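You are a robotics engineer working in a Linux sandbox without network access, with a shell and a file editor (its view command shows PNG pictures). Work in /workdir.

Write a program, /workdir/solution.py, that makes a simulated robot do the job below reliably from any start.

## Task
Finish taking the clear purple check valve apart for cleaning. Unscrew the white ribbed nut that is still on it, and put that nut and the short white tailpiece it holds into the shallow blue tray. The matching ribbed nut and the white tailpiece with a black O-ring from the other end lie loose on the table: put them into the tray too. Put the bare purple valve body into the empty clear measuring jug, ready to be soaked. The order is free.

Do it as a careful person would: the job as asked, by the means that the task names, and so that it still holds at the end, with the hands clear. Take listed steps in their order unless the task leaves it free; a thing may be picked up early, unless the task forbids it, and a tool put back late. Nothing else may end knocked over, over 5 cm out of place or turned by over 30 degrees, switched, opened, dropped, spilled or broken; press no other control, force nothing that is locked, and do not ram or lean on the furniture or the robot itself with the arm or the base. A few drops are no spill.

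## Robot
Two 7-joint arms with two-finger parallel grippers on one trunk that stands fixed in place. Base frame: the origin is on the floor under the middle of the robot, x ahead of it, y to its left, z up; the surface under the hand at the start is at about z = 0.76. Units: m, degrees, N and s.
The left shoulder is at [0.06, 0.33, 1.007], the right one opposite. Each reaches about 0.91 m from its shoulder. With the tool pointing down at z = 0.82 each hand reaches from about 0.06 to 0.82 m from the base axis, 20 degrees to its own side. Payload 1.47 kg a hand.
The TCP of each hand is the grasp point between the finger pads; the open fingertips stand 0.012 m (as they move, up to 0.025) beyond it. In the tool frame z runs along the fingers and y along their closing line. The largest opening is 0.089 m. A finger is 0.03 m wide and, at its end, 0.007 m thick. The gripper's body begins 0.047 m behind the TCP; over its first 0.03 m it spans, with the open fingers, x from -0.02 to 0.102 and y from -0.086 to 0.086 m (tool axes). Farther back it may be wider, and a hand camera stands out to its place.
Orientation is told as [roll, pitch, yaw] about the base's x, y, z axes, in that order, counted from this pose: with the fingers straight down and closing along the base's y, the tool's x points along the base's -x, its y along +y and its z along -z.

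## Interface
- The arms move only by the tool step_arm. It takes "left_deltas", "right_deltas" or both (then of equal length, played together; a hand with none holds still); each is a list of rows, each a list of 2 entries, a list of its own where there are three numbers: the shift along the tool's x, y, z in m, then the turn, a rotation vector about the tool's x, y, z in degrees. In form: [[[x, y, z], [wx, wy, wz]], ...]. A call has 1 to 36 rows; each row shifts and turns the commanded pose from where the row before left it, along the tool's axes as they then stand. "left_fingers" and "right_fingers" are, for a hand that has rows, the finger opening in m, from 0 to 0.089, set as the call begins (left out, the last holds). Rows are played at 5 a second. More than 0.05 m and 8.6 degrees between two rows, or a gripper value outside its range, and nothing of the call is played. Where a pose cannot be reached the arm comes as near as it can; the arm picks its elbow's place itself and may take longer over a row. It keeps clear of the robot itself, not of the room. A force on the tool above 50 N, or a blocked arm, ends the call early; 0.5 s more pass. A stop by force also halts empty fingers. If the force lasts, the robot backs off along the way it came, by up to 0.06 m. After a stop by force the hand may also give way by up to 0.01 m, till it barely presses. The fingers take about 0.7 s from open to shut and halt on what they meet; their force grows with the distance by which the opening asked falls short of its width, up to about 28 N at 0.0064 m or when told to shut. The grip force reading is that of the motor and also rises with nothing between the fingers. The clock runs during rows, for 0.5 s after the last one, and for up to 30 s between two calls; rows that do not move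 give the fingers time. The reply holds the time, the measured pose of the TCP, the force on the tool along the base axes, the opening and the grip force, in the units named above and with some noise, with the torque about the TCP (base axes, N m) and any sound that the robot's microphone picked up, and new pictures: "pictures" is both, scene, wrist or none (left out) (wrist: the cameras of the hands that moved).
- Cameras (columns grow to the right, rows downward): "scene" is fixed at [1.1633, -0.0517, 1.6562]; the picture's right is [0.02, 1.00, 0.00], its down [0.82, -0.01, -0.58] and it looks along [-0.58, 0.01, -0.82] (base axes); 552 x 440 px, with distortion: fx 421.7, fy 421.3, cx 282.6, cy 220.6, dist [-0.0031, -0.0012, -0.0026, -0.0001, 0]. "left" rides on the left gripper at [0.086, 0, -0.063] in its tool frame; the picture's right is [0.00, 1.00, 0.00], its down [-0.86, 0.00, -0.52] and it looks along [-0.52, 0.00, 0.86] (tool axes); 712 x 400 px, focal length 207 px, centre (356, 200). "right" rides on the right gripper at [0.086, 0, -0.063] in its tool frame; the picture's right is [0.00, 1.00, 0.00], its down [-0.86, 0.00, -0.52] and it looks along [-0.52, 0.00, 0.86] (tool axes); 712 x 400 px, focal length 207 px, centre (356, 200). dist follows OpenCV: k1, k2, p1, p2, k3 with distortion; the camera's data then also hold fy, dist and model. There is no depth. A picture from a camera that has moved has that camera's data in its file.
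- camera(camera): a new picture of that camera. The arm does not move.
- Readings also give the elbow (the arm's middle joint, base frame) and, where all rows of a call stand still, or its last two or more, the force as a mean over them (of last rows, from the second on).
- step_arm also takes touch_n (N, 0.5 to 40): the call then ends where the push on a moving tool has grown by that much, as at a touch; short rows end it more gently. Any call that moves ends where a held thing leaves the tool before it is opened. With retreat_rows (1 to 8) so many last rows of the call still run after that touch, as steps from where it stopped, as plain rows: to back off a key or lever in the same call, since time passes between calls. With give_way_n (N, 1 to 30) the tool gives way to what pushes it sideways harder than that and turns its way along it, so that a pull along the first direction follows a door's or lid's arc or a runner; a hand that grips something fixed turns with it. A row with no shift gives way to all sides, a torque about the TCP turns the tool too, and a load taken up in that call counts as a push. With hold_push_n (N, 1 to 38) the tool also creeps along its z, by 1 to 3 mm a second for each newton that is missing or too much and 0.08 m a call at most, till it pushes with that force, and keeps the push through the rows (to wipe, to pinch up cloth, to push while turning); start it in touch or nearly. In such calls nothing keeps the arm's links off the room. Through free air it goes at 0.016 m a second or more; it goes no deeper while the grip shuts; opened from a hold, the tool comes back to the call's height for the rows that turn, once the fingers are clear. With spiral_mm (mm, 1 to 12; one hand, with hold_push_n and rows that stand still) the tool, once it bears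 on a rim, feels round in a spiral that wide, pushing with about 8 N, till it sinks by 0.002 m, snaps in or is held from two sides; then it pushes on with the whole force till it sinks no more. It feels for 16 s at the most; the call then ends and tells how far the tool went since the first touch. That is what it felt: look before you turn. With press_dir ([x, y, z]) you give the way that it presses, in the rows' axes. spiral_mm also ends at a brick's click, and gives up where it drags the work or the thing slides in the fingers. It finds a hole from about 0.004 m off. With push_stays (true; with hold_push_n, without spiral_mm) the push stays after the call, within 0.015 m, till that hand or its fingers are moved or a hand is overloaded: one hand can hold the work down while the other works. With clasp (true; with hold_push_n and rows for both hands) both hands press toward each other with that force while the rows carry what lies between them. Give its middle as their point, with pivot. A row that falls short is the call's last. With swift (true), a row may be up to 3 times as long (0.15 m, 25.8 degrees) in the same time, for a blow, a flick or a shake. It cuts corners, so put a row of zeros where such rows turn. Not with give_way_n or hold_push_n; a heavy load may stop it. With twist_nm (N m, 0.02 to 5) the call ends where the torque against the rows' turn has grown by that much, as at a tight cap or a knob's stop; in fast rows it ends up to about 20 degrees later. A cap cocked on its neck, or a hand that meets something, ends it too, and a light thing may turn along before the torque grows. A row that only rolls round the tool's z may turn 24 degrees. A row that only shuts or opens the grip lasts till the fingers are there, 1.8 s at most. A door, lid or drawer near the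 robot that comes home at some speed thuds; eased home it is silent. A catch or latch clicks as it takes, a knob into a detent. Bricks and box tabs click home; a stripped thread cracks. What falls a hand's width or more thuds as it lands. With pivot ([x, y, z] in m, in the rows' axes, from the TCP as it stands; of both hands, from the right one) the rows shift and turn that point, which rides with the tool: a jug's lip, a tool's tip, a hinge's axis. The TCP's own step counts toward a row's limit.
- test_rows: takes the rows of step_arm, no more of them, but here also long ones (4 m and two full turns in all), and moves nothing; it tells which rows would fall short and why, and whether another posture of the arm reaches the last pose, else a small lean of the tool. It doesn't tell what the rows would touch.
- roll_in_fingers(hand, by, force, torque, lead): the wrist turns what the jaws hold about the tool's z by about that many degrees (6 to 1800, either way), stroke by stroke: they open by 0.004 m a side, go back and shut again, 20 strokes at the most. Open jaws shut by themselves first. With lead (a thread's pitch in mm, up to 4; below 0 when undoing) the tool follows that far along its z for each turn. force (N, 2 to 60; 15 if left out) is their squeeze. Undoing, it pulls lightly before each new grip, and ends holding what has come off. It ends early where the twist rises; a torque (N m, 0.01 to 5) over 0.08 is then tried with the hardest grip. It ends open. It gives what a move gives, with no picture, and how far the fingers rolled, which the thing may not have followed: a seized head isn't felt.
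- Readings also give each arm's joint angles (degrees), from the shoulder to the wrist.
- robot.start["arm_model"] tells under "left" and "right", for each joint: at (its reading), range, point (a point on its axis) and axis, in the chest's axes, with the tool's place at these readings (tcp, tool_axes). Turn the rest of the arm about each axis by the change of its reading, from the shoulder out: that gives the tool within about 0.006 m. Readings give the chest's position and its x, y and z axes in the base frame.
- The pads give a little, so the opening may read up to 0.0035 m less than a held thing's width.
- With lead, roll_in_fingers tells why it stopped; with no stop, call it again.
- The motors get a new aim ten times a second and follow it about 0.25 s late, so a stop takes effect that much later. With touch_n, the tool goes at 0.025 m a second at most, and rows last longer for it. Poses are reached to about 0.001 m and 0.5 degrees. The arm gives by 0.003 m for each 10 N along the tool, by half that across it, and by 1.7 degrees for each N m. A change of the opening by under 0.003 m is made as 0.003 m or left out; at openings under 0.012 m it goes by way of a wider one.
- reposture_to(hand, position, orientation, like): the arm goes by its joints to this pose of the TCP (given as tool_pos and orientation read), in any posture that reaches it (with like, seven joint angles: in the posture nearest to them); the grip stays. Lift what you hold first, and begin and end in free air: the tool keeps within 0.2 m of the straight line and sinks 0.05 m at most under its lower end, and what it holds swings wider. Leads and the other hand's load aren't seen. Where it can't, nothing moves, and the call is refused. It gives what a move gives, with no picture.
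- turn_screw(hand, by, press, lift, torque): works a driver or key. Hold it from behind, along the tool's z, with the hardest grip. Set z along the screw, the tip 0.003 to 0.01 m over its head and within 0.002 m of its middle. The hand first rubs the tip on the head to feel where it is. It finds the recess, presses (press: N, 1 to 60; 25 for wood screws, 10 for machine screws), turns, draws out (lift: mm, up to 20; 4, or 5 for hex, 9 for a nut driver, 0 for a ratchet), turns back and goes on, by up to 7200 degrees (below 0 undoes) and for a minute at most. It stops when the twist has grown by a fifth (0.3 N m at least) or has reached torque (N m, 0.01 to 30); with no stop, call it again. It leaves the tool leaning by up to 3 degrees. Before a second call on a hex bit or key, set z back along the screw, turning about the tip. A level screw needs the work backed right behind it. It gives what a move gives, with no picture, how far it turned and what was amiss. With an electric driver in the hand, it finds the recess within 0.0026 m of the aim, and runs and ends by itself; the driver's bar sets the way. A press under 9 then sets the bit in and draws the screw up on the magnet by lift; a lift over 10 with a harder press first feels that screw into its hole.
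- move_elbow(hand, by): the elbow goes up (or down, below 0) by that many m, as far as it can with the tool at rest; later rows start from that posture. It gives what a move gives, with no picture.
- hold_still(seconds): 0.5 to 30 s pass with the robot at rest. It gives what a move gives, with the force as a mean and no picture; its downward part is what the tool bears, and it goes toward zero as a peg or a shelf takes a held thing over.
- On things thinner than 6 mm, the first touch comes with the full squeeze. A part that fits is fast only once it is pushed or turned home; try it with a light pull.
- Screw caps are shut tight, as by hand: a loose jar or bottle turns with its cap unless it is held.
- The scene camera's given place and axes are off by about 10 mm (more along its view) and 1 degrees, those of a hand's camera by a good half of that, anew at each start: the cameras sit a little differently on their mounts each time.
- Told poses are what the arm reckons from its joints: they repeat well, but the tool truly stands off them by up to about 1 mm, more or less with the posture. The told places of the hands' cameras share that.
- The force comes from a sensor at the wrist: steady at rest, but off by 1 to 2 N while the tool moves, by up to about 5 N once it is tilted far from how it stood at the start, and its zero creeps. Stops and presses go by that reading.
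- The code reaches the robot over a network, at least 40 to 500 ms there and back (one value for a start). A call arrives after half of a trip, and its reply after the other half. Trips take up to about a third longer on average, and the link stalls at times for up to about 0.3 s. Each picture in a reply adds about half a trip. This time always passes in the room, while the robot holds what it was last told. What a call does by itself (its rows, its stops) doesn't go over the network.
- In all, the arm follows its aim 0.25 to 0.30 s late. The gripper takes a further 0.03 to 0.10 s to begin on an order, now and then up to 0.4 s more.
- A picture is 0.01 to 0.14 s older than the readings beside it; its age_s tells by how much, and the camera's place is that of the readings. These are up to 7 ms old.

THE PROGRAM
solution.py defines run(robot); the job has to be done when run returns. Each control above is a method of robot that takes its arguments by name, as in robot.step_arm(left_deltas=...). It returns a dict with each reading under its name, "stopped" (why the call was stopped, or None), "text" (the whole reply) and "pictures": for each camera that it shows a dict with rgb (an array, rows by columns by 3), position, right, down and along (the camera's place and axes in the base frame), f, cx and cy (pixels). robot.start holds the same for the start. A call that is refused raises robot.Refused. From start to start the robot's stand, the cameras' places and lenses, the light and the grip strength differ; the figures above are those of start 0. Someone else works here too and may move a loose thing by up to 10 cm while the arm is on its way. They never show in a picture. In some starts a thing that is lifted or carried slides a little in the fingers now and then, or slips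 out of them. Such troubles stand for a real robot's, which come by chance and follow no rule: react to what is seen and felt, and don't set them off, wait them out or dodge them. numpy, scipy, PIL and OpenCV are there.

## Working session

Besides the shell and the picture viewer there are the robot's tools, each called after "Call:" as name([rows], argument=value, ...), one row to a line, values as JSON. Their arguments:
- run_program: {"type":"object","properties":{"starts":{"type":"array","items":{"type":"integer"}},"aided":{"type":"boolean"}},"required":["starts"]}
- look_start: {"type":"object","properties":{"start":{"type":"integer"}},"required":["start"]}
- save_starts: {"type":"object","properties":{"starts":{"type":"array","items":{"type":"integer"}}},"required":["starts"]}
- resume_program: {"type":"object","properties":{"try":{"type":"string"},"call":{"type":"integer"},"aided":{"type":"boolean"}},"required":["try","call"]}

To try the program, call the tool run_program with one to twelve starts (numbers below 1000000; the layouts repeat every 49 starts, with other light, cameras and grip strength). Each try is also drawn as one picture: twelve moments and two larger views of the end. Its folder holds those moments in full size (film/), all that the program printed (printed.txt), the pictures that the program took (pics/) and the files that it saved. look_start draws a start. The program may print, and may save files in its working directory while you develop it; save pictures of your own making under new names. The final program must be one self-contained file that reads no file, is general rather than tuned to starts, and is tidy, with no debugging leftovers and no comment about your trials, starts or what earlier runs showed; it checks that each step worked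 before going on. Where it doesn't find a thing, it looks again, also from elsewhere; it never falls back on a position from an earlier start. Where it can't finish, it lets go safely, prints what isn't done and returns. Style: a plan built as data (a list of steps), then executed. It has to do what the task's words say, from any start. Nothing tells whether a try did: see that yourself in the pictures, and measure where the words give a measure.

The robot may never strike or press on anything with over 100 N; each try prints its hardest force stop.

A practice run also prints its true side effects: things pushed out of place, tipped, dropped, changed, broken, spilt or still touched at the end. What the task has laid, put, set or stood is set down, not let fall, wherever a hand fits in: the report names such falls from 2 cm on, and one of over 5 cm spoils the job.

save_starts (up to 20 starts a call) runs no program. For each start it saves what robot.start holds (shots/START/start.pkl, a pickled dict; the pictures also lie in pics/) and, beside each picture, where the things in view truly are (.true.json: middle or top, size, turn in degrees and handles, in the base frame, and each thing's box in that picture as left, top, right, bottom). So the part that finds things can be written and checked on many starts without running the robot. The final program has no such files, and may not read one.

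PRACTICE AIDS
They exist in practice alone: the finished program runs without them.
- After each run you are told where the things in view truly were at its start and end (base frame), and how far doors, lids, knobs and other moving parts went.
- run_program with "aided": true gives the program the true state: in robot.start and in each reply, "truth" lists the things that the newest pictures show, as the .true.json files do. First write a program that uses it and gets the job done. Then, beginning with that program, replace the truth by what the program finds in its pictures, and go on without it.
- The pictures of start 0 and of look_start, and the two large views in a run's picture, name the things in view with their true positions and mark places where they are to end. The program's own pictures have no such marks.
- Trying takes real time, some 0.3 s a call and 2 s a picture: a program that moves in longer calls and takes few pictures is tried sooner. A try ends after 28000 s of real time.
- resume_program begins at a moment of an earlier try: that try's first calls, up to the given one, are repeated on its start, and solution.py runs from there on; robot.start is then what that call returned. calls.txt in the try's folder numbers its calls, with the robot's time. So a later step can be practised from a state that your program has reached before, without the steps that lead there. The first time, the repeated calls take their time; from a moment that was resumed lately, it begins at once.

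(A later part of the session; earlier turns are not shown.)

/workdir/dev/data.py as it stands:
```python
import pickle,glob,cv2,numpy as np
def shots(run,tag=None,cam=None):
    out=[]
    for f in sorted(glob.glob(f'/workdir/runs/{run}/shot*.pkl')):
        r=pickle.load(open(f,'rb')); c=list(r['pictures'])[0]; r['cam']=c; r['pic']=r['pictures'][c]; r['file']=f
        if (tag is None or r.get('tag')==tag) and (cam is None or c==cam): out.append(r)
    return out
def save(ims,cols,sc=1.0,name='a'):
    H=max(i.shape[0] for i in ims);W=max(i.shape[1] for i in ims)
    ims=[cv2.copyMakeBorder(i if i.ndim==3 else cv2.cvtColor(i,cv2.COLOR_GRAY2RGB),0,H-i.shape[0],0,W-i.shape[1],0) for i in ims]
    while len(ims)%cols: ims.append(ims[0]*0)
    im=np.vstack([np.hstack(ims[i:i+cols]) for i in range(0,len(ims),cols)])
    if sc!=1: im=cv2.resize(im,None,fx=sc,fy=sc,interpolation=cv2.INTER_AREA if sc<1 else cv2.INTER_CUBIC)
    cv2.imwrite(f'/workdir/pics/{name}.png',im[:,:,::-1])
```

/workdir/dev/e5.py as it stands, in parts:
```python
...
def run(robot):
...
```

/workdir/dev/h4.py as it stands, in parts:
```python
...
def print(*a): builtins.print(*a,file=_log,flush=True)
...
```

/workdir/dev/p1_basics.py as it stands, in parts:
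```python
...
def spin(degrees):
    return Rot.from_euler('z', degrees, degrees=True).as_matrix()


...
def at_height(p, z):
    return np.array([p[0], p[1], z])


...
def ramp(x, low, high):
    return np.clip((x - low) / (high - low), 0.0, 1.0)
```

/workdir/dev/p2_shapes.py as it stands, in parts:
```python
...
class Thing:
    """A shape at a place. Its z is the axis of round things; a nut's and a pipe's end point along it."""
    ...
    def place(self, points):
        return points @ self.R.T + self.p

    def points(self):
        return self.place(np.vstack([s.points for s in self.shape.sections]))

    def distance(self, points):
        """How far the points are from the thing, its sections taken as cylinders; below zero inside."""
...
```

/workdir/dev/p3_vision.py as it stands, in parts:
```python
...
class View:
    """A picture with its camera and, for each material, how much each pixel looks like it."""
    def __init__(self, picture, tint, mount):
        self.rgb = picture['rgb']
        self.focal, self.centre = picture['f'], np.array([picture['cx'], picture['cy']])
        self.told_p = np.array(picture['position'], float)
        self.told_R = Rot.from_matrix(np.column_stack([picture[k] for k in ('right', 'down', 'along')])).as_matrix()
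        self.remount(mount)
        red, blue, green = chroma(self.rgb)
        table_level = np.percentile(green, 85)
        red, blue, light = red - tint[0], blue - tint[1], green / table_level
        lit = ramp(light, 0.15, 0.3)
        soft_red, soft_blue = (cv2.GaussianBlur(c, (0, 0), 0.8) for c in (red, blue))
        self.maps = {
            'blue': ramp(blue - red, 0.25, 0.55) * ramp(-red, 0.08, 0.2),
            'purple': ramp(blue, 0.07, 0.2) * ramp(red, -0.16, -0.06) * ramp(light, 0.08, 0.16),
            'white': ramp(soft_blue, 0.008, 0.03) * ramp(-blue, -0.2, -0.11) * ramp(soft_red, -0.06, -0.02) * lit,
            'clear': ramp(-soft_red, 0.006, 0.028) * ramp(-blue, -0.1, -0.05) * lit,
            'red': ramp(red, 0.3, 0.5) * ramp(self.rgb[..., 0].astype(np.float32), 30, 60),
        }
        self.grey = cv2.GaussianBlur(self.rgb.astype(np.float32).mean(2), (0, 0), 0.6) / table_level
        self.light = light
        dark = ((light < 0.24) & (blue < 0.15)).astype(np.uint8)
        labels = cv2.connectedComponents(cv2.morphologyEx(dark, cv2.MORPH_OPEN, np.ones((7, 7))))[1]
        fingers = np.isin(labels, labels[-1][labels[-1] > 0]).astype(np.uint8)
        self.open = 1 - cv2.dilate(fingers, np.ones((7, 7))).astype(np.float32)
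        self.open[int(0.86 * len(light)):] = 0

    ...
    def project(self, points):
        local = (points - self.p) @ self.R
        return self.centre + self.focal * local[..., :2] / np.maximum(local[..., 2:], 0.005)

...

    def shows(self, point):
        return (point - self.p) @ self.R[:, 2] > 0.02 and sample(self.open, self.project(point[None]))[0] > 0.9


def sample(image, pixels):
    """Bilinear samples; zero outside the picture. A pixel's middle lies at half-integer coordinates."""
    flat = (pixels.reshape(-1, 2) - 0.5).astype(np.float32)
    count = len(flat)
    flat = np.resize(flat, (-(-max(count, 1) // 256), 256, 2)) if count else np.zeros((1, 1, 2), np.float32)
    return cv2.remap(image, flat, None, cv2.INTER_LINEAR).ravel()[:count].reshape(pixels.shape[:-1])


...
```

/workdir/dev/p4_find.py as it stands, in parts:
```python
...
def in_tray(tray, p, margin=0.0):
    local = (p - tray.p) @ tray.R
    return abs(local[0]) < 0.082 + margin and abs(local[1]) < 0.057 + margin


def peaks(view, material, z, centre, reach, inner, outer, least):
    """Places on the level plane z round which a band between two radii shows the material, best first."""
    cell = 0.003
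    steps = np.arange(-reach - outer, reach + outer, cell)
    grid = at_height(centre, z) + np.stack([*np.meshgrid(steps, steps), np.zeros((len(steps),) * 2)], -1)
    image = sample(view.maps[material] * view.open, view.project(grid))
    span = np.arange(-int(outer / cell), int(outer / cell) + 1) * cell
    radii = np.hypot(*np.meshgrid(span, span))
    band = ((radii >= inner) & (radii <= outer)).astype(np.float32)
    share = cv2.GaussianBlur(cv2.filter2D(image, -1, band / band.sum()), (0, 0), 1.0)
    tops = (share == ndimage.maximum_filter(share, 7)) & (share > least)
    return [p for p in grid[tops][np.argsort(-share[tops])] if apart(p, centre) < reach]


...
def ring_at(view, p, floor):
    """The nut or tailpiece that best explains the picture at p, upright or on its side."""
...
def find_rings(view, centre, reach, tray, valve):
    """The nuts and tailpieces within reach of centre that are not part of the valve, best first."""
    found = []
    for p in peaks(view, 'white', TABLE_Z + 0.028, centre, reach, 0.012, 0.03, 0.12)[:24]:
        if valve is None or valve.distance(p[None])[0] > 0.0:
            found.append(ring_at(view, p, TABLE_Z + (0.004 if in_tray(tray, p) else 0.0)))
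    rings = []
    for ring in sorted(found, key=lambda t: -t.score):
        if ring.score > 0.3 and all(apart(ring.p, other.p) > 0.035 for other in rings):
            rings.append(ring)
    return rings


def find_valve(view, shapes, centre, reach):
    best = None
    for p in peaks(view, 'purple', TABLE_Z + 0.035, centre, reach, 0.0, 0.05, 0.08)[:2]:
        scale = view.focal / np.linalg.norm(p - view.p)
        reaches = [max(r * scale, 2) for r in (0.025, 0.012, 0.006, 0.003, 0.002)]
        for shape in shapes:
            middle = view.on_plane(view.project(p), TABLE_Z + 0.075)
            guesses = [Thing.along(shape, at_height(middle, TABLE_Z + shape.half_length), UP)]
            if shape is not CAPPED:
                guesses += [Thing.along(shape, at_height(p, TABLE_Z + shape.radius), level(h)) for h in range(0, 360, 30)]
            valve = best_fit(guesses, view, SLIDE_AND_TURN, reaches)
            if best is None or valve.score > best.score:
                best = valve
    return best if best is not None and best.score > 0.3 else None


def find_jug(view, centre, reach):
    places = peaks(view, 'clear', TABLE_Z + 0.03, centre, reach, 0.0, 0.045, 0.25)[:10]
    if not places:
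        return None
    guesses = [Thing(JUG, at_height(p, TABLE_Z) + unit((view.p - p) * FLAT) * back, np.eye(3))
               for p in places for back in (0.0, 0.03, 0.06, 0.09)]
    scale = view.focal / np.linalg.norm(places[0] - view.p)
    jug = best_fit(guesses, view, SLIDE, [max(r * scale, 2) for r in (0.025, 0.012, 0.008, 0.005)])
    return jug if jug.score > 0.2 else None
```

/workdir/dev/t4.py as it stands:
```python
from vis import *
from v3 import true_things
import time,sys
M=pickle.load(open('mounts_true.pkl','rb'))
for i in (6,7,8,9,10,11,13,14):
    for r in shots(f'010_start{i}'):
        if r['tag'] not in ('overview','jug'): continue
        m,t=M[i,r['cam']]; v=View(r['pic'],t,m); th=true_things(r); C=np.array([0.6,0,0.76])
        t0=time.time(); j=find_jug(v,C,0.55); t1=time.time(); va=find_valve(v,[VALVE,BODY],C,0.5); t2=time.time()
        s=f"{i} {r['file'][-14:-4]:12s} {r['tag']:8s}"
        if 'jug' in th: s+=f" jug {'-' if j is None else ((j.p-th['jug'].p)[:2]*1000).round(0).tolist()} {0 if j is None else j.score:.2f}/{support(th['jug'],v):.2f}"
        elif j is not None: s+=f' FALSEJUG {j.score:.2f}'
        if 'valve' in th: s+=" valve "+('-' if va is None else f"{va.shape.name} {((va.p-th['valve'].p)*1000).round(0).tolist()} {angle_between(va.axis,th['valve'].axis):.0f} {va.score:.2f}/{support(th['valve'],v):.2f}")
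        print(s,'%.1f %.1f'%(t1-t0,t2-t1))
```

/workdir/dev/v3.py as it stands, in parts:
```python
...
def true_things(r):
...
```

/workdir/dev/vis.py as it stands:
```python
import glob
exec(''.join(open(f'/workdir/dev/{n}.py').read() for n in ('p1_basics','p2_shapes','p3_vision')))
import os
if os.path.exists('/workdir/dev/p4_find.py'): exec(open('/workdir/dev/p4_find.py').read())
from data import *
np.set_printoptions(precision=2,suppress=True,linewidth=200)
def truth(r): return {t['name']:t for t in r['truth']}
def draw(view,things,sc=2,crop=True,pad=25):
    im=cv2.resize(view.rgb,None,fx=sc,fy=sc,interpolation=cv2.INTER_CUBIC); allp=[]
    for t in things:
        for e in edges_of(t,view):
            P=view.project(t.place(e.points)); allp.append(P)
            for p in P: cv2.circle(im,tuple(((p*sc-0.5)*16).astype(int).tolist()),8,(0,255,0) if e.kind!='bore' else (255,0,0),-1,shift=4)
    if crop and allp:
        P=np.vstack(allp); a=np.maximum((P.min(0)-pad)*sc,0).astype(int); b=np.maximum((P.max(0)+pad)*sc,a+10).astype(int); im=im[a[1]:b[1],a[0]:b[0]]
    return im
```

View /workdir/pics/a.png

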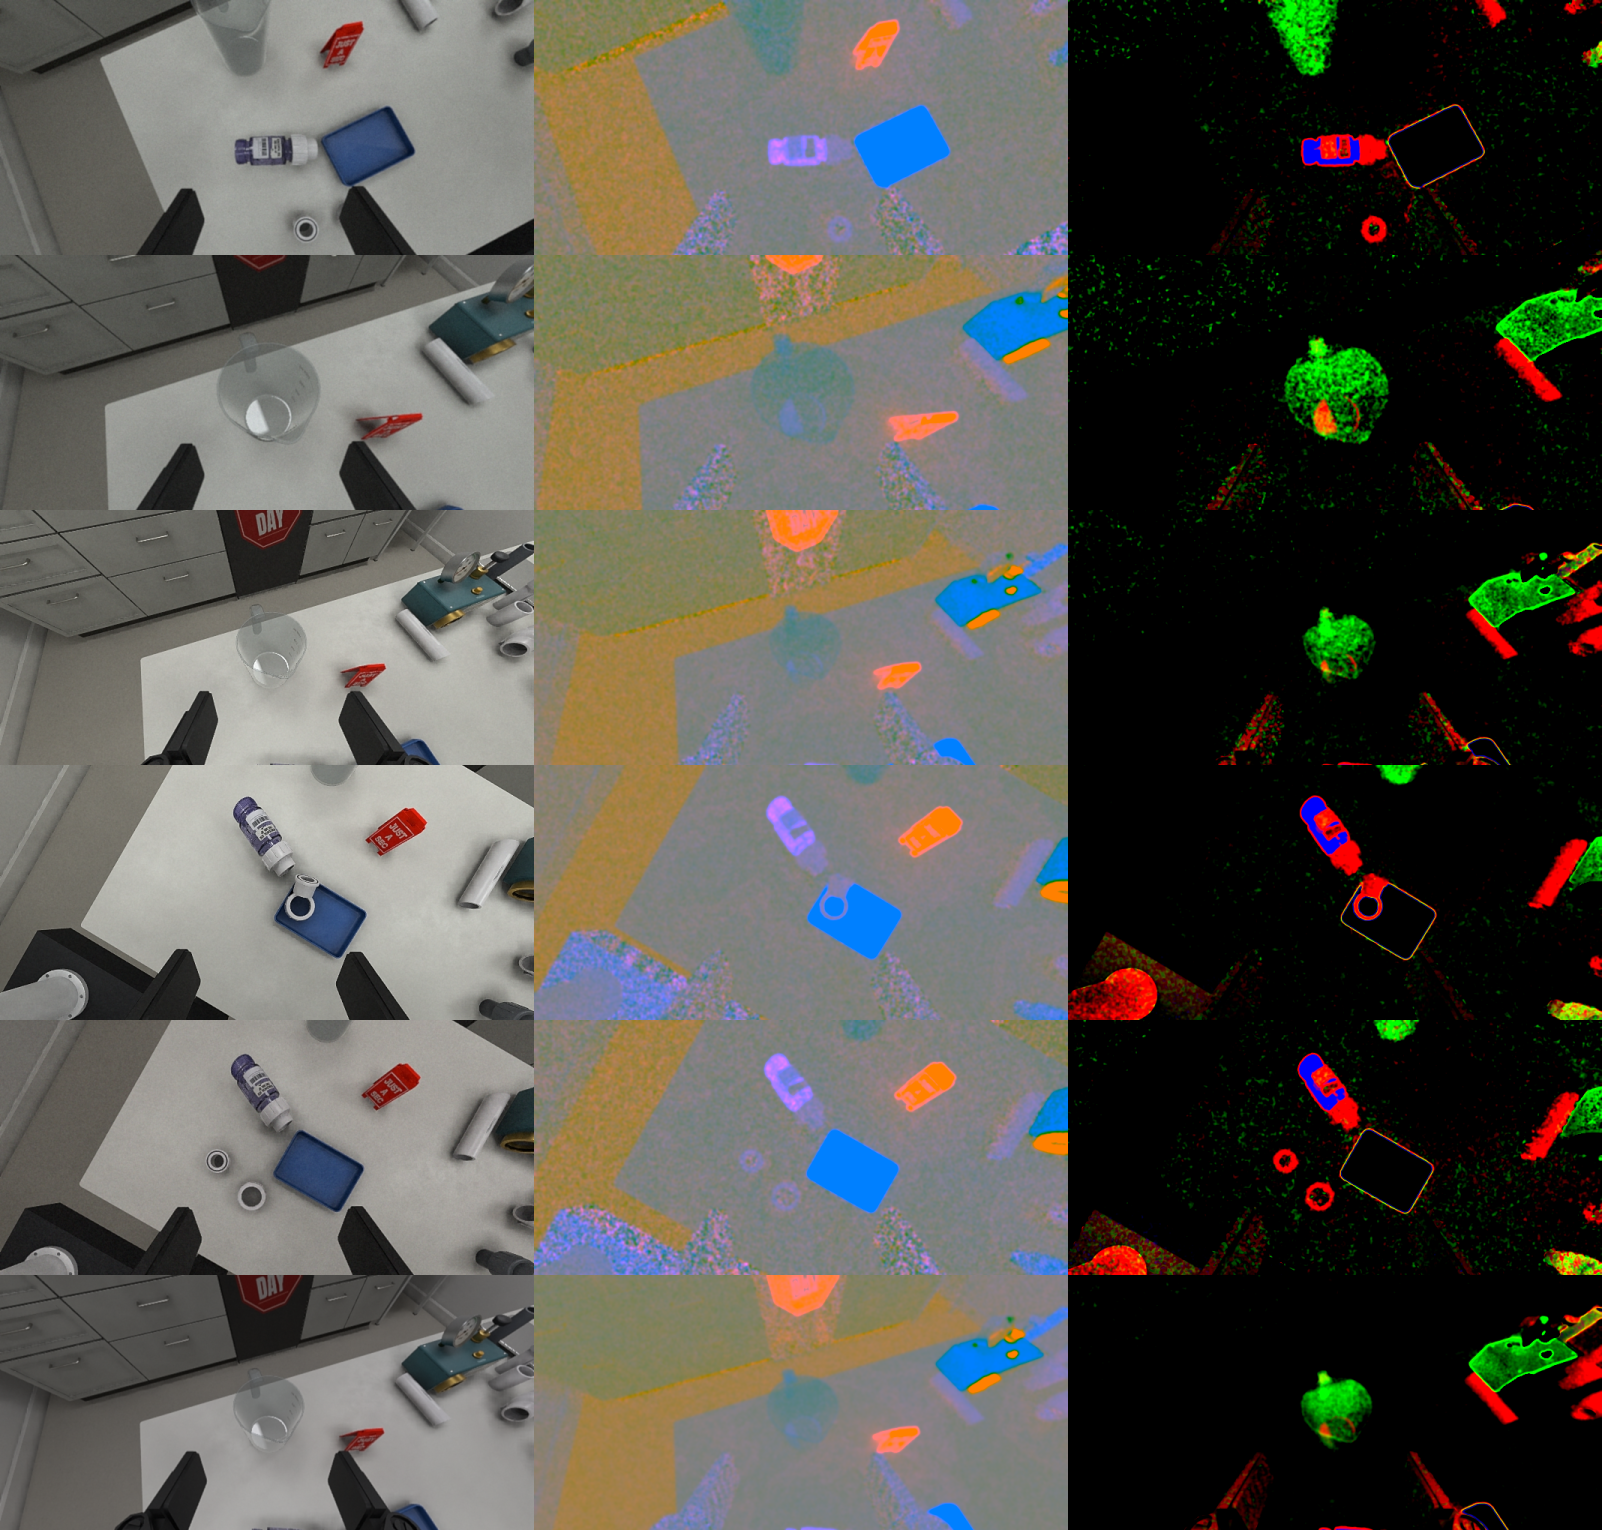

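```bash
cd /workdir/dev; python3 - <<'E'
s=open('p3_vision.py').read()
s=s.replace("""            'clear': ramp(-soft_red, 0.006, 0.028) * ramp(-blue, -0.1, -0.05) * lit,
""","""            'clear': ramp(-cv2.GaussianBlur(red, (0, 0), 1.5), 0.004, 0.018) * ramp(red, -0.15, -0.09) * lit,
            'table': ramp(-np.hypot(soft_red, soft_blue), -0.035, -0.02) * ramp(light, 0.45, 0.6),
""")
open('p3_vision.py','w').write(s)
E
python3 t4.py | awk '{print $1,$2,$4,$5,$6,$7,$8}' | column -c 200
cat > t5.py <<'E'
from vis import *
from v3 import true_things
import time,sys
M=pickle.load(open('mounts_true.pkl','rb'))
NAMES={'inlet union nut':NUT,'inlet tailpiece':TAILPIECE,'outlet union nut':NUT,'outlet tailpiece':TAILPIECE}
def check(run,tags,reach=0.45,show=None):
    i=int(run.split('start')[1]); tray=None;valve=None
    for r in shots(run):
        T=truth(r); th=true_things(r)
        if 'blue parts tray' in T: tray=Thing(TRAY,at_height(T['blue parts tray']['centre'],0.76),spin(T['blue parts tray']['yaw']))
        if 'valve' in th and np.linalg.norm(th['valve'].p-T['outlet tailpiece']['centre'])<0.09: valve=th['valve']
        if r['tag'] not in tags or r['cam']=='scene': continue
        m,t=M[i,r['cam']]; v=View(r['pic'],t,m); t0=time.time()
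        R=find_rings(v,np.array([0.55,0,0.76]),reach,tray,valve); s=[]; seen=set()
        for g in R:
            n=min((n for n in NAMES if n in T),key=lambda n:np.linalg.norm(g.p-T[n]['centre']),default=None)
            e=g.p-T[n]['centre'] if n else np.ones(3)
            if np.linalg.norm(e)<0.025: s.append(f"{'' if NAMES[n] is g.shape else 'WRONG'}{g.shape.name[0]}{'U' if g.upright else 'L'}{T[n]['tilt']} {np.hypot(*e[:2])*1000:.0f},{e[2]*1000:.0f} {g.score:.2f}"); seen.add(n)
            else: s.append(f"F({g.p[0]:.2f},{g.p[1]:.2f}){g.shape.name[0]}{'U' if g.upright else 'L'} {g.score:.2f}")
        for n in NAMES:
            if n in T and n not in seen and v.shows(np.array(T[n]['centre'])) and (valve is None or valve.distance(np.array([T[n]['centre']]))[0]>0): s.append(f"MISS {n[:8]} t{T[n]['tilt']} z{T[n]['centre'][2]}")
        print(i,r['file'].split('shot')[1][:2],r['tag'][:5],' | '.join(s),'%.1fs'%(time.time()-t0))
        if show is not None: show.append(draw(v,R,2,False))
if __name__=='__main__':
    for i in (6,7,8,9,10,11,13,14): check(f'010_start{i}',('overview','dropped'))
E
python3 t5.py
```

```text
6 04 overv tU0 1,0 0.87 0.1s
6 11 overv nU0 1,0 1.00 | tU0 0,0 0.98 | F(0.51,-0.00)tL 0.35 0.3s
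6 15 overv tU0 1,0 0.99 | nU180 0,0 0.95 | F(0.61,-0.16)tL 0.41 | F(0.55,-0.14)tU 0.37 0.4s
6 16 dropp nU180 1,0 1.00 | tU0 2,0 0.71 | F(0.63,-0.16)tU 0.31 0.5s
6 17 dropp nU180 1,0 0.76 0.0s
6 21 overv nU180 2,0 0.97 | MISS inlet ta t0 z0.78 0.1s
6 22 dropp nU180 1,0 1.00 | MISS inlet ta t0 z0.78 0.2s
6 23 dropp nU180 0,0 0.86 | MISS inlet ta t0 z0.78 0.2s
6 28 overv WRONGnU0 2,-2 0.83 | F(0.66,-0.10)nL 0.35 | MISS inlet un t180 z0.778 0.1s
7 04 overv tU0 0,0 0.91 | F(0.32,-0.10)nL 0.41 | MISS inlet un t0 z0.774 0.5s
7 11 overv nU0 0,0 1.00 | tU0 0,0 0.98 | F(0.45,-0.07)tL 0.33 0.1s
7 15 overv tU0 1,0 1.00 | MISS inlet un t90 z0.792 0.0s
7 16 dropp tU0 1,0 0.84 | nL90 2,-2 0.72 0.1s
7 17 dropp tU0 1,0 0.85 | MISS inlet un t90 z0.792 0.4s
7 21 overv F(0.47,-0.04)tU 1.00 0.0s
7 22 dropp F(0.47,-0.04)tU 0.78 0.0s
7 23 dropp F(0.47,-0.04)tU 0.95 0.1s
7 28 overv F(0.47,-0.04)tU 0.94 | F(0.57,0.08)nL 0.74 | F(0.57,-0.02)nL 0.64 0.2s
8 04 overv tU0 1,0 0.87 0.2s
8 11 overv tU0 0,0 1.00 | nU0 0,0 1.00 | F(0.46,0.04)tL 0.36 | F(0.74,-0.30)tL 0.32 0.4s
8 15 overv tU0 1,0 1.00 | nU0 1,0 0.95 0.1s
8 16 dropp nU0 1,0 1.00 | tU0 1,0 0.76 | tL90 6,-9 0.48 0.2s
8 17 dropp nU0 0,0 0.78 0.2s
8 21 overv nU0 1,0 0.96 | tL82 0,-1 0.87 0.4s
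8 22 dropp tL82 1,-1 0.86 | nU0 1,0 0.74 0.4s
8 23 dropp nU0 1,0 0.80 | tL82 1,-1 0.73 0.2s
8 28 overv nU0 0,0 0.86 | tL82 1,-1 0.82 | F(0.81,0.08)tL 0.46 0.4s
9 04 overv tU0 1,0 0.93 | F(0.74,-0.35)tL 0.32 0.1s
9 11 overv nU0 1,0 1.00 | tU0 1,0 1.00 0.2s
9 15 overv tU0 1,0 0.99 | nU161 3,-9 0.98 | F(0.59,-0.04)tL 0.46 | F(0.58,-0.12)tL 0.46 0.3s
9 16 dropp nU161 2,-9 0.83 | tU0 0,0 0.79 | F(0.58,-0.03)tU 0.30 | F(0.61,-0.09)nL 0.30 0.3s
9 17 dropp nU161 4,-9 0.76 | tU0 0,0 0.75 | F(0.74,-0.34)tL 0.36 0.2s
9 21 overv tU0 0,0 0.98 | nU161 2,-9 0.98 | F(0.58,-0.04)tL 0.47 | F(0.58,-0.12)tL 0.45 | F(0.74,-0.35)tL 0.35 0.4s
9 22 dropp tU0 1,0 1.00 | nU161 2,-9 0.88 | F(0.73,-0.35)tL 0.45 | F(0.58,-0.12)tL 0.34 0.4s
9 23 dropp tU0 1,0 0.79 | nU161 2,-9 0.59 0.6s
9 28 overv tU0 2,0 0.83 | nU180 1,0 0.83 | F(0.54,-0.12)tL 0.37 0.1s
10 04 overv tU0 0,0 0.89 0.0s
10 11 overv tU0 0,0 1.00 | nU0 0,0 1.00 | F(0.51,-0.05)tL 0.38 0.1s
10 15 overv tU0 0,0 1.00 | nL90 2,-2 0.96 0.1s
10 16 dropp nL90 0,-2 0.95 | tU0 0,0 0.86 0.1s
10 17 dropp nL90 2,-2 0.80 | tU0 0,0 0.77 0.2s
10 21 overv nL90 2,-2 0.97 | tU156 1,-9 0.85 0.2s
10 22 dropp tU156 5,-9 0.81 | nL90 0,-2 0.77 0.2s
10 23 dropp nL90 2,-2 0.84 | tL156 2,-3 0.78 0.2s
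10 28 overv tU180 1,0 0.93 | nU0 1,0 0.74 0.1s
11 04 overv tU0 2,0 0.90 | MISS inlet un t0 z0.774 0.2s
11 11 overv tU0 0,0 1.00 | nU0 0,0 1.00 | F(0.51,-0.01)tL 0.33 0.2s
11 15 overv tU0 0,0 1.00 | nU180 0,0 0.91 | F(0.63,-0.12)tL 0.42 0.1s
11 16 dropp nU180 0,0 0.99 | tU0 1,0 0.71 | F(0.78,-0.35)tL 0.32 0.5s
11 17 dropp nU180 2,0 0.79 | F(0.67,0.15)tU 0.41 0.2s
11 21 overv nU180 0,0 0.93 | F(0.63,-0.12)tL 0.42 | F(0.79,-0.35)tL 0.31 | MISS inlet ta t82 z0.783 0.2s
11 22 dropp nU180 1,0 0.78 | MISS inlet ta t82 z0.783 0.0s
11 23 dropp nU180 2,0 0.69 | MISS inlet ta t82 z0.783 0.3s
11 28 overv tL82 2,-1 0.85 | nU180 1,0 0.67 | F(0.65,0.01)nL 0.58 | F(0.66,-0.07)tL 0.48 0.4s
13 04 overv tU0 2,0 0.92 | F(0.31,-0.01)tL 0.32 | MISS inlet un t0 z0.774 0.3s
13 11 overv nU0 0,0 1.00 | tU0 1,0 1.00 | F(0.74,-0.30)tL 0.34 0.2s
13 15 overv tU0 1,0 1.00 | nU180 1,0 0.94 | F(0.59,-0.11)tL 0.40 | F(0.74,-0.30)tL 0.34 0.3s
13 16 dropp nU180 0,0 0.98 | tU0 1,0 0.75 | F(0.59,-0.12)tU 0.32 0.3s
13 17 dropp nU180 1,0 0.84 | F(0.63,0.22)nU 0.47 | F(0.60,-0.11)tL 0.31 | MISS inlet ta t0 z0.776 0.3s
13 21 overv tU180 1,0 0.97 | nU180 2,0 0.91 | F(0.58,-0.11)tL 0.42 0.5s
13 22 dropp tU180 1,0 1.00 | nU180 1,0 0.67 0.1s
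13 23 dropp tU180 2,0 0.91 | nU180 1,0 0.67 0.3s
13 28 overv tU180 1,0 0.97 | nU180 1,0 0.83 0.1s
14 04 overv tU0 1,0 0.89 | MISS inlet un t0 z0.774 0.1s
14 11 overv nU0 0,0 0.98 | tU0 0,0 0.97 | F(0.74,-0.35)tL 0.32 0.2s
14 15 overv nU0 0,0 1.00 | tU0 0,0 0.98 | F(0.50,-0.03)tU 0.40 | F(0.58,-0.03)tU 0.35 0.5s
14 16 dropp nU0 1,0 1.00 | tU0 1,0 0.74 0.5s
14 17 dropp nU0 0,0 0.82 0.2s
14 21 overv nU0 0,0 0.85 | tL58 1,-8 0.82 | F(0.50,-0.03)tL 0.40 | WRONGnL90 20,-1 0.35 0.4s
14 22 dropp nU0 0,0 0.80 | tU58 6,-14 0.54 0.3s
14 23 dropp nU0 1,0 0.73 | tL58 4,-8 0.65 | tL90 21,-9 0.31 0.6s
14 28 overv tU0 1,0 0.83 | nU0 0,0 0.69 | F(0.55,-0.01)tL 0.52 | WRONGnL99 8,-15 0.51 0.3sbash: column: command not found
```

```bash
cd /workdir/dev; python3 t4.py | awk '{printf "%s %s %s %s %s %s; ", $1,$2,$4,$5,$6,$7; if (NR%4==0) print ""}'; cat > v6.py <<'E'
from vis import *
M=pickle.load(open('mounts_true.pkl','rb')); ims=[]
for i,k in((7,15),(7,17),(7,21),(11,21),(11,22),(13,17)):
    r=shots(f'010_start{i}')[k-1]; m,t=M[i,r['cam']]; v=View(r['pic'],t,m); print({n:(x['centre'],x['tilt']) for n,x in truth(r).items() if 'inlet' in n})
    ims+=[v.rgb[:340],(np.dstack([v.maps['white'],v.maps['table']*0.5,v.maps['purple']])*255).astype(np.uint8)[:340]]
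save(ims,4,0.7)
E
python3 v6.py
```

```text
6 hot04_left jug [4.0, -1.0] 0.67/0.76; 6 hot05_left jug [-2.0, -2.0] 0.44/0.42; 6 hot06_left jug [-3.0, 1.0] 0.65/0.47; 6 ot11_right jug [3.0, 3.0] 0.46/0.43; 
6 ot15_right jug [-0.0, 2.0] 0.43/0.46; 6 ot21_right jug [4.0, 3.0] 0.44/0.38; 6 hot28_left jug [-2.0, -1.0] 0.64/0.72; 7 hot04_left jug [-0.0, 1.0] 0.67/0.64; 
7 hot05_left jug [-2.0, 1.0] 0.42/0.41; 7 hot06_left jug [-2.0, 2.0] 0.62/0.47; 7 ot11_right jug [-0.0, 1.0] 0.59/0.61; 7 ot15_right jug [-1.0, 1.0] 0.59/0.58; 
7 ot21_right FALSEJUG 0.60 0.0 0.2; 7 hot28_left FALSEJUG 0.67 0.0 0.2; 8 hot04_left jug [1.0, 0.0] 0.61/0.59; 8 hot05_left jug [-3.0, -0.0] 0.47/0.46; 
8 hot06_left jug [-1.0, 2.0] 0.51/0.50; 8 ot11_right jug [2.0, 1.0] 0.42/0.45; 8 ot15_right jug [1.0, 1.0] 0.44/0.44; 8 ot21_right jug [1.0, 1.0] 0.44/0.44; 
8 hot28_left jug [3.0, 1.0] 0.59/0.56; 9 hot04_left jug [1.0, -2.0] 0.66/0.65; 9 hot05_left jug [-3.0, -1.0] 0.52/0.46; 9 hot06_left jug [-4.0, 0.0] 0.71/0.50; 
9 ot11_right jug [-1.0, 1.0] 0.53/0.52; 9 ot15_right jug [-0.0, 1.0] 0.50/0.50; 9 ot21_right jug [-1.0, 2.0] 0.50/0.50; 9 hot28_left jug [1.0, -2.0] 0.66/0.62; 
10 hot04_left jug [2.0, -0.0] 0.67/0.66; 10 hot05_left jug [-2.0, -0.0] 0.41/0.40; 10 hot06_left jug [-2.0, 1.0] 0.55/0.43; 10 ot11_right jug [2.0, 2.0] 0.46/0.45; 
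10 ot15_right jug [2.0, 2.0] 0.48/0.49; 10 ot21_right jug [1.0, 2.0] 0.44/0.43; 10 hot28_left jug [2.0, -1.0] 0.64/0.64; 11 hot04_left jug [4.0, -1.0] 0.83/0.80; 
11 hot05_left jug [-2.0, -2.0] 0.48/0.49; 11 hot06_left jug [-2.0, -1.0] 0.53/0.51; 11 ot11_right jug [3.0, 0.0] 0.30/0.32; 11 ot15_right jug [-1.0, 1.0] 0.31/0.32; 
11 ot21_right jug [0.0, 1.0] 0.31/0.31; 11 hot28_left jug [4.0, -3.0] 0.79/0.73; 13 hot04_left jug [3.0, -2.0] 0.70/0.61; 13 hot05_left jug [-3.0, -3.0] 0.40/0.32; 
13 hot06_left jug [-1.0, -1.0] 0.47/0.47; 13 ot11_right jug [-2.0, 0.0] 0.46/0.42; 13 ot15_right jug [-2.0, 1.0] 0.42/0.41; 13 ot21_right jug [2.0, 0.0] 0.41/0.40; 
13 hot28_left jug [2.0, -2.0] 0.68/0.68; 14 hot04_left jug [2.0, -1.0] 0.64/0.62; 14 hot05_left jug [-2.0, -2.0] 0.45/0.44; 14 hot06_left jug [-1.0, -0.0] 0.51/0.51; 
14 ot11_right jug [2.0, 0.0] 0.28/0.29; 14 ot15_right jug [1.0, 1.0] 0.28/0.29; 14 ot21_right jug [1.0, 0.0] 0.25/0.26; 14 hot28_left jug [3.0, -1.0] 0.72/0.71; 
{'inlet tailpiece': ([0.45, 0.05, 0.776], 0), 'inlet union nut': ([0.552, -0.027, 0.792], 90), 'inlet o-ring': ([0.45, 0.05, 0.791], 0)}
{'inlet tailpiece': ([0.45, 0.05, 0.776], 0), 'inlet union nut': ([0.552, -0.027, 0.792], 90), 'inlet o-ring': ([0.45, 0.05, 0.791], 0)}
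{}
{'inlet tailpiece': ([0.604, 0.065, 0.783], 82), 'inlet union nut': ([0.599, -0.115, 0.778], 180), 'inlet o-ring': ([0.591, 0.072, 0.785], 82)}
{'inlet tailpiece': ([0.604, 0.065, 0.783], 82), 'inlet union nut': ([0.599, -0.115, 0.778], 180), 'inlet o-ring': ([0.591, 0.072, 0.785], 82)}
{'inlet tailpiece': ([0.45, 0.15, 0.776], 0), 'inlet union nut': ([0.566, -0.079, 0.778], 180), 'inlet o-ring': ([0.45, 0.15, 0.791], 0)}
```

View /workdir/pics/a.png

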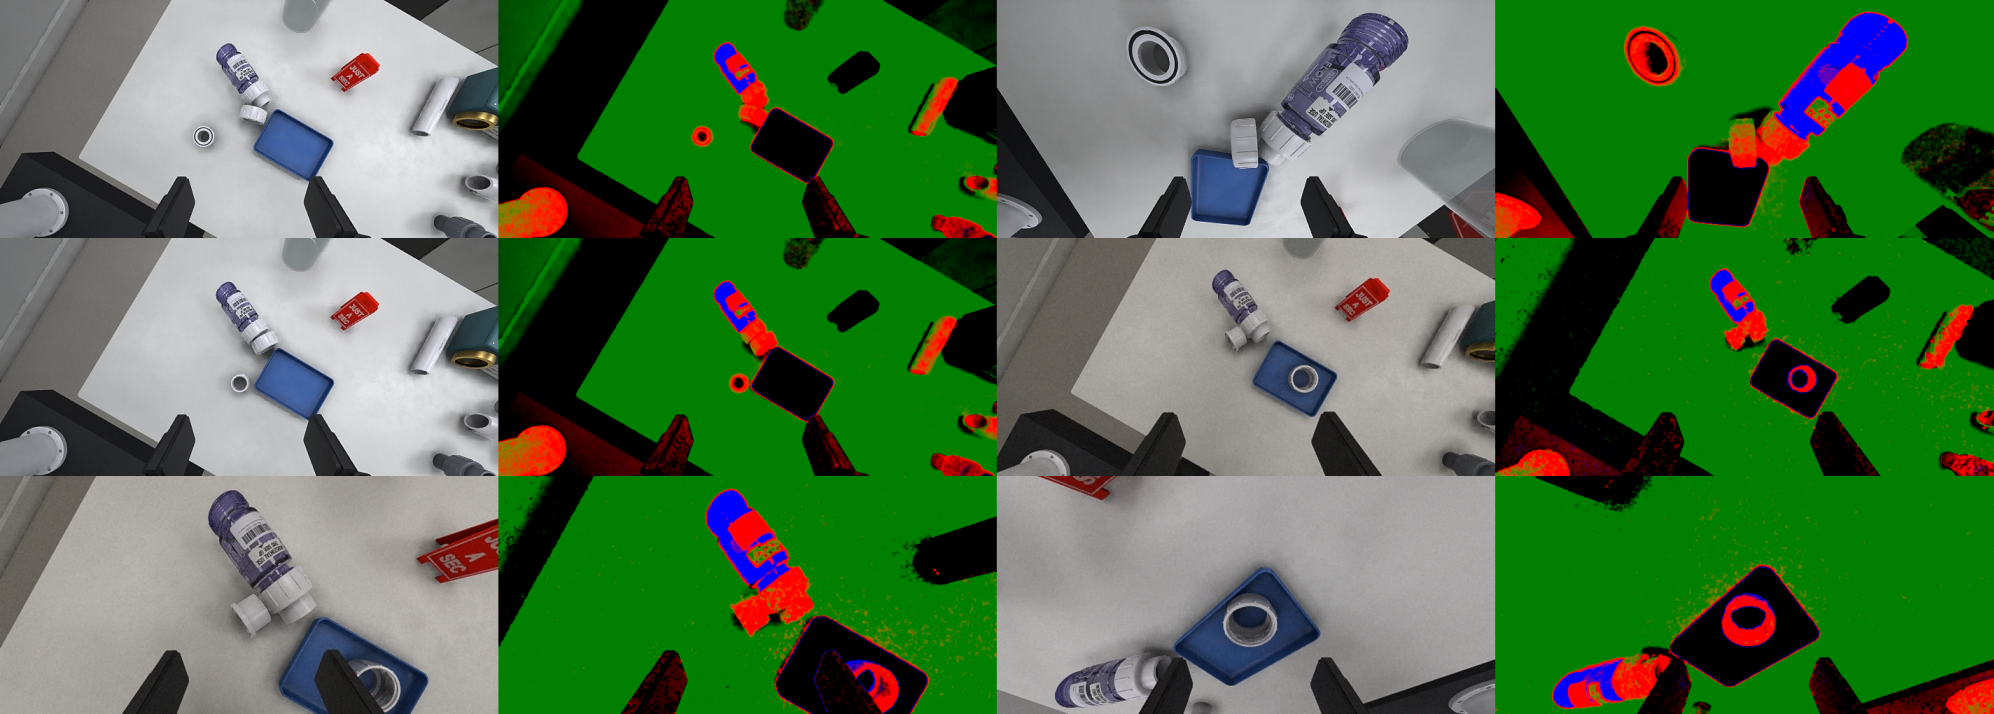

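```bash
cd /workdir/dev; python3 - <<'E'
s=open('p3_vision.py').read()
s=s.replace('''    def shows(self''','''    def beside(self, things):
        """One where the picture shows neither the fingers nor these things, else zero."""
        mask = self.open.copy()
        for thing in things:
            if ((thing.points() - self.p) @ self.R[:, 2]).min() > 0.01:
                for section in thing.shape.sections:
                    hull = cv2.convexHull(np.round(self.project(thing.place(section.points))).astype(np.int32))
                    cv2.fillConvexPoly(mask, hull, 0.0)
        return mask

    def shows(self''')
open('p3_vision.py','w').write(s)
s=open('p4_find.py').read()
s=s.replace("def peaks(view, material, z, centre, reach, inner, outer, least):","def peaks(view, likeness, z, centre, reach, inner, outer, least):")
s=s.replace("sample(view.maps[material] * view.open, view.project(grid))","sample(likeness, view.project(grid))")
s=s.replace("peaks(view, 'purple',","peaks(view, view.maps['purple'] * view.open,").replace("peaks(view, 'clear',","peaks(view, view.maps['clear'] * view.open,")
s=s.replace("""    found = []
    for p in peaks(view, 'white', TABLE_Z + 0.028, centre, reach, 0.012, 0.03, 0.12)[:24]:
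        if valve is None or valve.distance(p[None])[0] > 0.0:
            found.append(ring_at(view, p, TABLE_Z + (0.004 if in_tray(tray, p) else 0.0)))
""","""    white = view.maps['white'] * view.beside([valve] if valve else [])
    found = [ring_at(view, p, TABLE_Z + (0.004 if in_tray(tray, p) else 0.0))
             for p in peaks(view, white, TABLE_Z + 0.028, centre, reach, 0.012, 0.03, 0.12)[:24]]
    found = [ring for ring in found if valve is None or valve.distance(ring.p) > 0.005]
""")
s=s.replace("ring.score > 0.3 and","ring.score > 0.45 and")
open('p4_find.py','w').write(s)
E
python3 - <<'E'
from t5 import *
for i in(7,11): check(f'010_start{i}',('overview','dropped'))
for i in range(6): check(f'009_start{i}',('after','near standing body'))
E
```

```text
7 04 overv tU0 0,0 0.91 | MISS inlet un t0 z0.774 0.5s
7 11 overv nU0 0,0 1.00 | tU0 0,0 0.98 0.1s
7 15 overv tU0 1,0 1.00 | nL90 2,-2 0.78 0.1s
7 16 dropp nL90 1,-2 0.86 | tU0 1,0 0.84 0.1s
7 17 dropp tU0 1,0 0.85 | nL90 1,-2 0.64 0.5s
7 21 overv F(0.47,-0.04)tU 1.00 0.2s
7 22 dropp F(0.47,-0.04)tU 0.78 0.3s
7 23 dropp F(0.47,-0.04)tU 0.95 0.3s
7 28 overv F(0.47,-0.04)tU 0.94 | F(0.56,0.01)nL 0.75 | F(0.57,0.08)nL 0.74 0.3s
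11 04 overv tU0 2,0 0.90 | MISS inlet un t0 z0.774 0.2s
11 11 overv tU0 0,0 1.00 | nU0 0,0 1.00 0.3s
11 15 overv tU0 0,0 1.00 | nU180 0,0 0.91 0.2s
11 16 dropp nU180 0,0 0.99 | tU0 1,0 0.71 0.6s
11 17 dropp nU180 2,0 0.79 0.1s
11 21 overv nU180 0,0 0.93 | tL82 1,-1 0.82 0.3s
11 22 dropp tL82 2,-1 0.84 | nU180 1,0 0.78 0.2s
11 23 dropp nU180 2,0 0.69 | tL82 1,-1 0.58 0.5s
11 28 overv tL82 2,-1 0.85 | nU180 7,0 0.71 0.3s
0 06 after nU0 1,0 0.81 | tU0 1,0 0.69 0.4s
0 12 after nU0 0,0 0.82 | tU0 1,0 0.82 0.5s
0 22 after nU0 1,0 0.95 | tL82 1,-1 0.90 | tU0 1,0 0.77 | nU0 1,0 0.76 0.8s
0 27 after tL82 1,-1 0.98 | nU0 1,0 0.83 | tU0 0,0 0.78 | nU0 1,0 0.77 0.6s
0 29 near  tL82 4,-1 0.88 | nU0 1,0 0.79 | tL0 4,6 0.78 | nU0 1,0 0.71 0.7s
0 37 after F(0.90,0.01)nL 0.72 0.6s
0 38 after nU0 2,0 0.79 | F(0.91,0.01)tL 0.60 | F(0.94,-0.01)tU 0.54 0.9s
1 06 after nU0 1,0 0.80 | tU0 1,0 0.67 0.5s
1 12 after tU0 1,0 0.85 | nU0 1,0 0.82 0.3s
1 22 after nU0 1,0 0.98 | tU0 1,0 0.80 | nU0 1,0 0.79 | F(0.61,-0.08)tL 0.48 0.5s
1 27 after tU180 1,0 0.99 | nU0 0,0 0.86 | nU0 1,0 0.83 | tU0 0,0 0.77 | F(0.82,-0.37)tL 0.58 | F(0.61,-0.08)tL 0.48 | F(0.58,-0.12)tL 0.47 0.5s
1 29 near  nU0 0,0 0.79 | tL0 3,6 0.77 | nU0 0,0 0.71 | MISS outlet t t180 z0.78 0.9s
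1 37 after F(0.90,0.05)tL 0.72 0.7s
1 38 after WRONGtU0 10,2 0.73 | F(0.90,0.07)tL 0.59 | F(0.94,0.04)nU 0.56 1.0s
2 06 after nU0 1,0 0.80 | tU0 1,0 0.69 0.3s
2 12 after tU0 0,0 0.84 | nU0 1,0 0.82 0.2s
2 22 after nU0 1,0 0.95 | tU0 1,0 0.81 | tU0 0,0 0.77 | nU0 1,0 0.77 0.6s
2 27 after nU0 1,0 0.83 | tU0 1,0 0.77 | nU0 1,0 0.75 | F(0.73,-0.40)tL 0.58 | F(0.58,-0.30)tU 0.52 | MISS outlet t t0 z0.871 0.6s
2 29 near  nU0 0,0 0.83 | tU0 1,0 0.81 | tU0 1,0 0.73 | nU0 1,0 0.71 0.7s
2 37 after F(0.87,-0.01)tL 0.70 1.1s
2 38 after F(0.85,0.02)tL 0.82 | WRONGtU0 7,2 0.79 | F(0.90,-0.02)nL 0.53 | F(0.62,-0.10)tL 0.48 0.8s
3 06 after nU0 1,0 0.82 | tU0 1,0 0.68 0.6s
3 12 after tU0 0,0 0.85 | nU0 1,0 0.82 0.6s
3 22 after nU0 1,0 0.97 | tU0 0,0 0.79 | nU0 1,0 0.79 0.6s
3 27 after tU180 1,0 1.00 | nU0 0,0 0.86 | nU0 1,0 0.80 | tU0 1,0 0.77 | F(0.73,-0.30)tL 0.53 | F(0.56,-0.03)tL 0.46 0.9s
3 29 near  nU0 1,0 0.80 | tL0 19,6 0.78 | nU0 1,0 0.68 | F(0.57,-0.46)nL 0.48 | F(0.52,-0.07)tU 0.47 | MISS outlet t t180 z0.78 1.2s
3 37 after F(0.87,0.10)nL 0.66 | F(0.73,-0.00)nL 0.53 1.5s
3 38 after F(0.84,0.12)nL 0.83 | F(0.91,0.09)nU 0.60 1.2s
4 06 after nU0 2,0 0.81 | tU0 4,0 0.67 0.5s
4 12 after nU0 1,0 0.78 | tU0 1,0 0.77 0.4s
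4 22 after nU0 1,0 0.92 | tU0 2,0 0.82 | nU0 2,0 0.77 0.8s
4 27 after tU180 1,0 0.99 | nU0 1,0 0.83 | tU0 1,0 0.82 | nU0 1,0 0.78 | F(0.52,-0.12)tL 0.48 0.6s
4 29 near  nU0 1,0 0.75 | F(0.51,-0.12)nL 0.73 | tU0 1,0 0.70 | nU0 0,0 0.66 | MISS outlet t t180 z0.78 0.6s
4 37 after F(0.87,0.05)nL 0.70 0.9s
4 38 after F(0.85,0.07)tL 0.77 | F(0.91,0.03)nL 0.55 | WRONGtL0 15,8 0.47 1.3s
5 06 after nU0 1,0 0.81 | tU0 2,0 0.68 0.5s
5 12 after nU0 1,0 0.85 | tU0 1,0 0.84 0.4s
5 22 after nU0 2,0 0.98 | tU0 1,0 0.80 | nU0 1,0 0.79 0.3s
5 27 after tU180 1,0 1.00 | nU0 1,0 0.82 | nU0 1,0 0.81 | tU0 1,0 0.80 0.4s
5 29 near  nU0 1,0 0.78 | tU0 1,0 0.72 | nU0 1,0 0.67 | F(0.57,-0.16)tL 0.45 | MISS outlet t t180 z0.78 0.5s
5 37 after F(0.91,0.01)nL 0.64 | F(0.74,-0.09)tL 0.47 0.9s
5 38 after nU0 3,0 0.79 | F(0.90,0.01)nL 0.62 | F(0.58,-0.19)tL 0.57 | F(0.94,-0.00)nU 0.52 | WRONGnL0 18,14 0.50 0.9s
```

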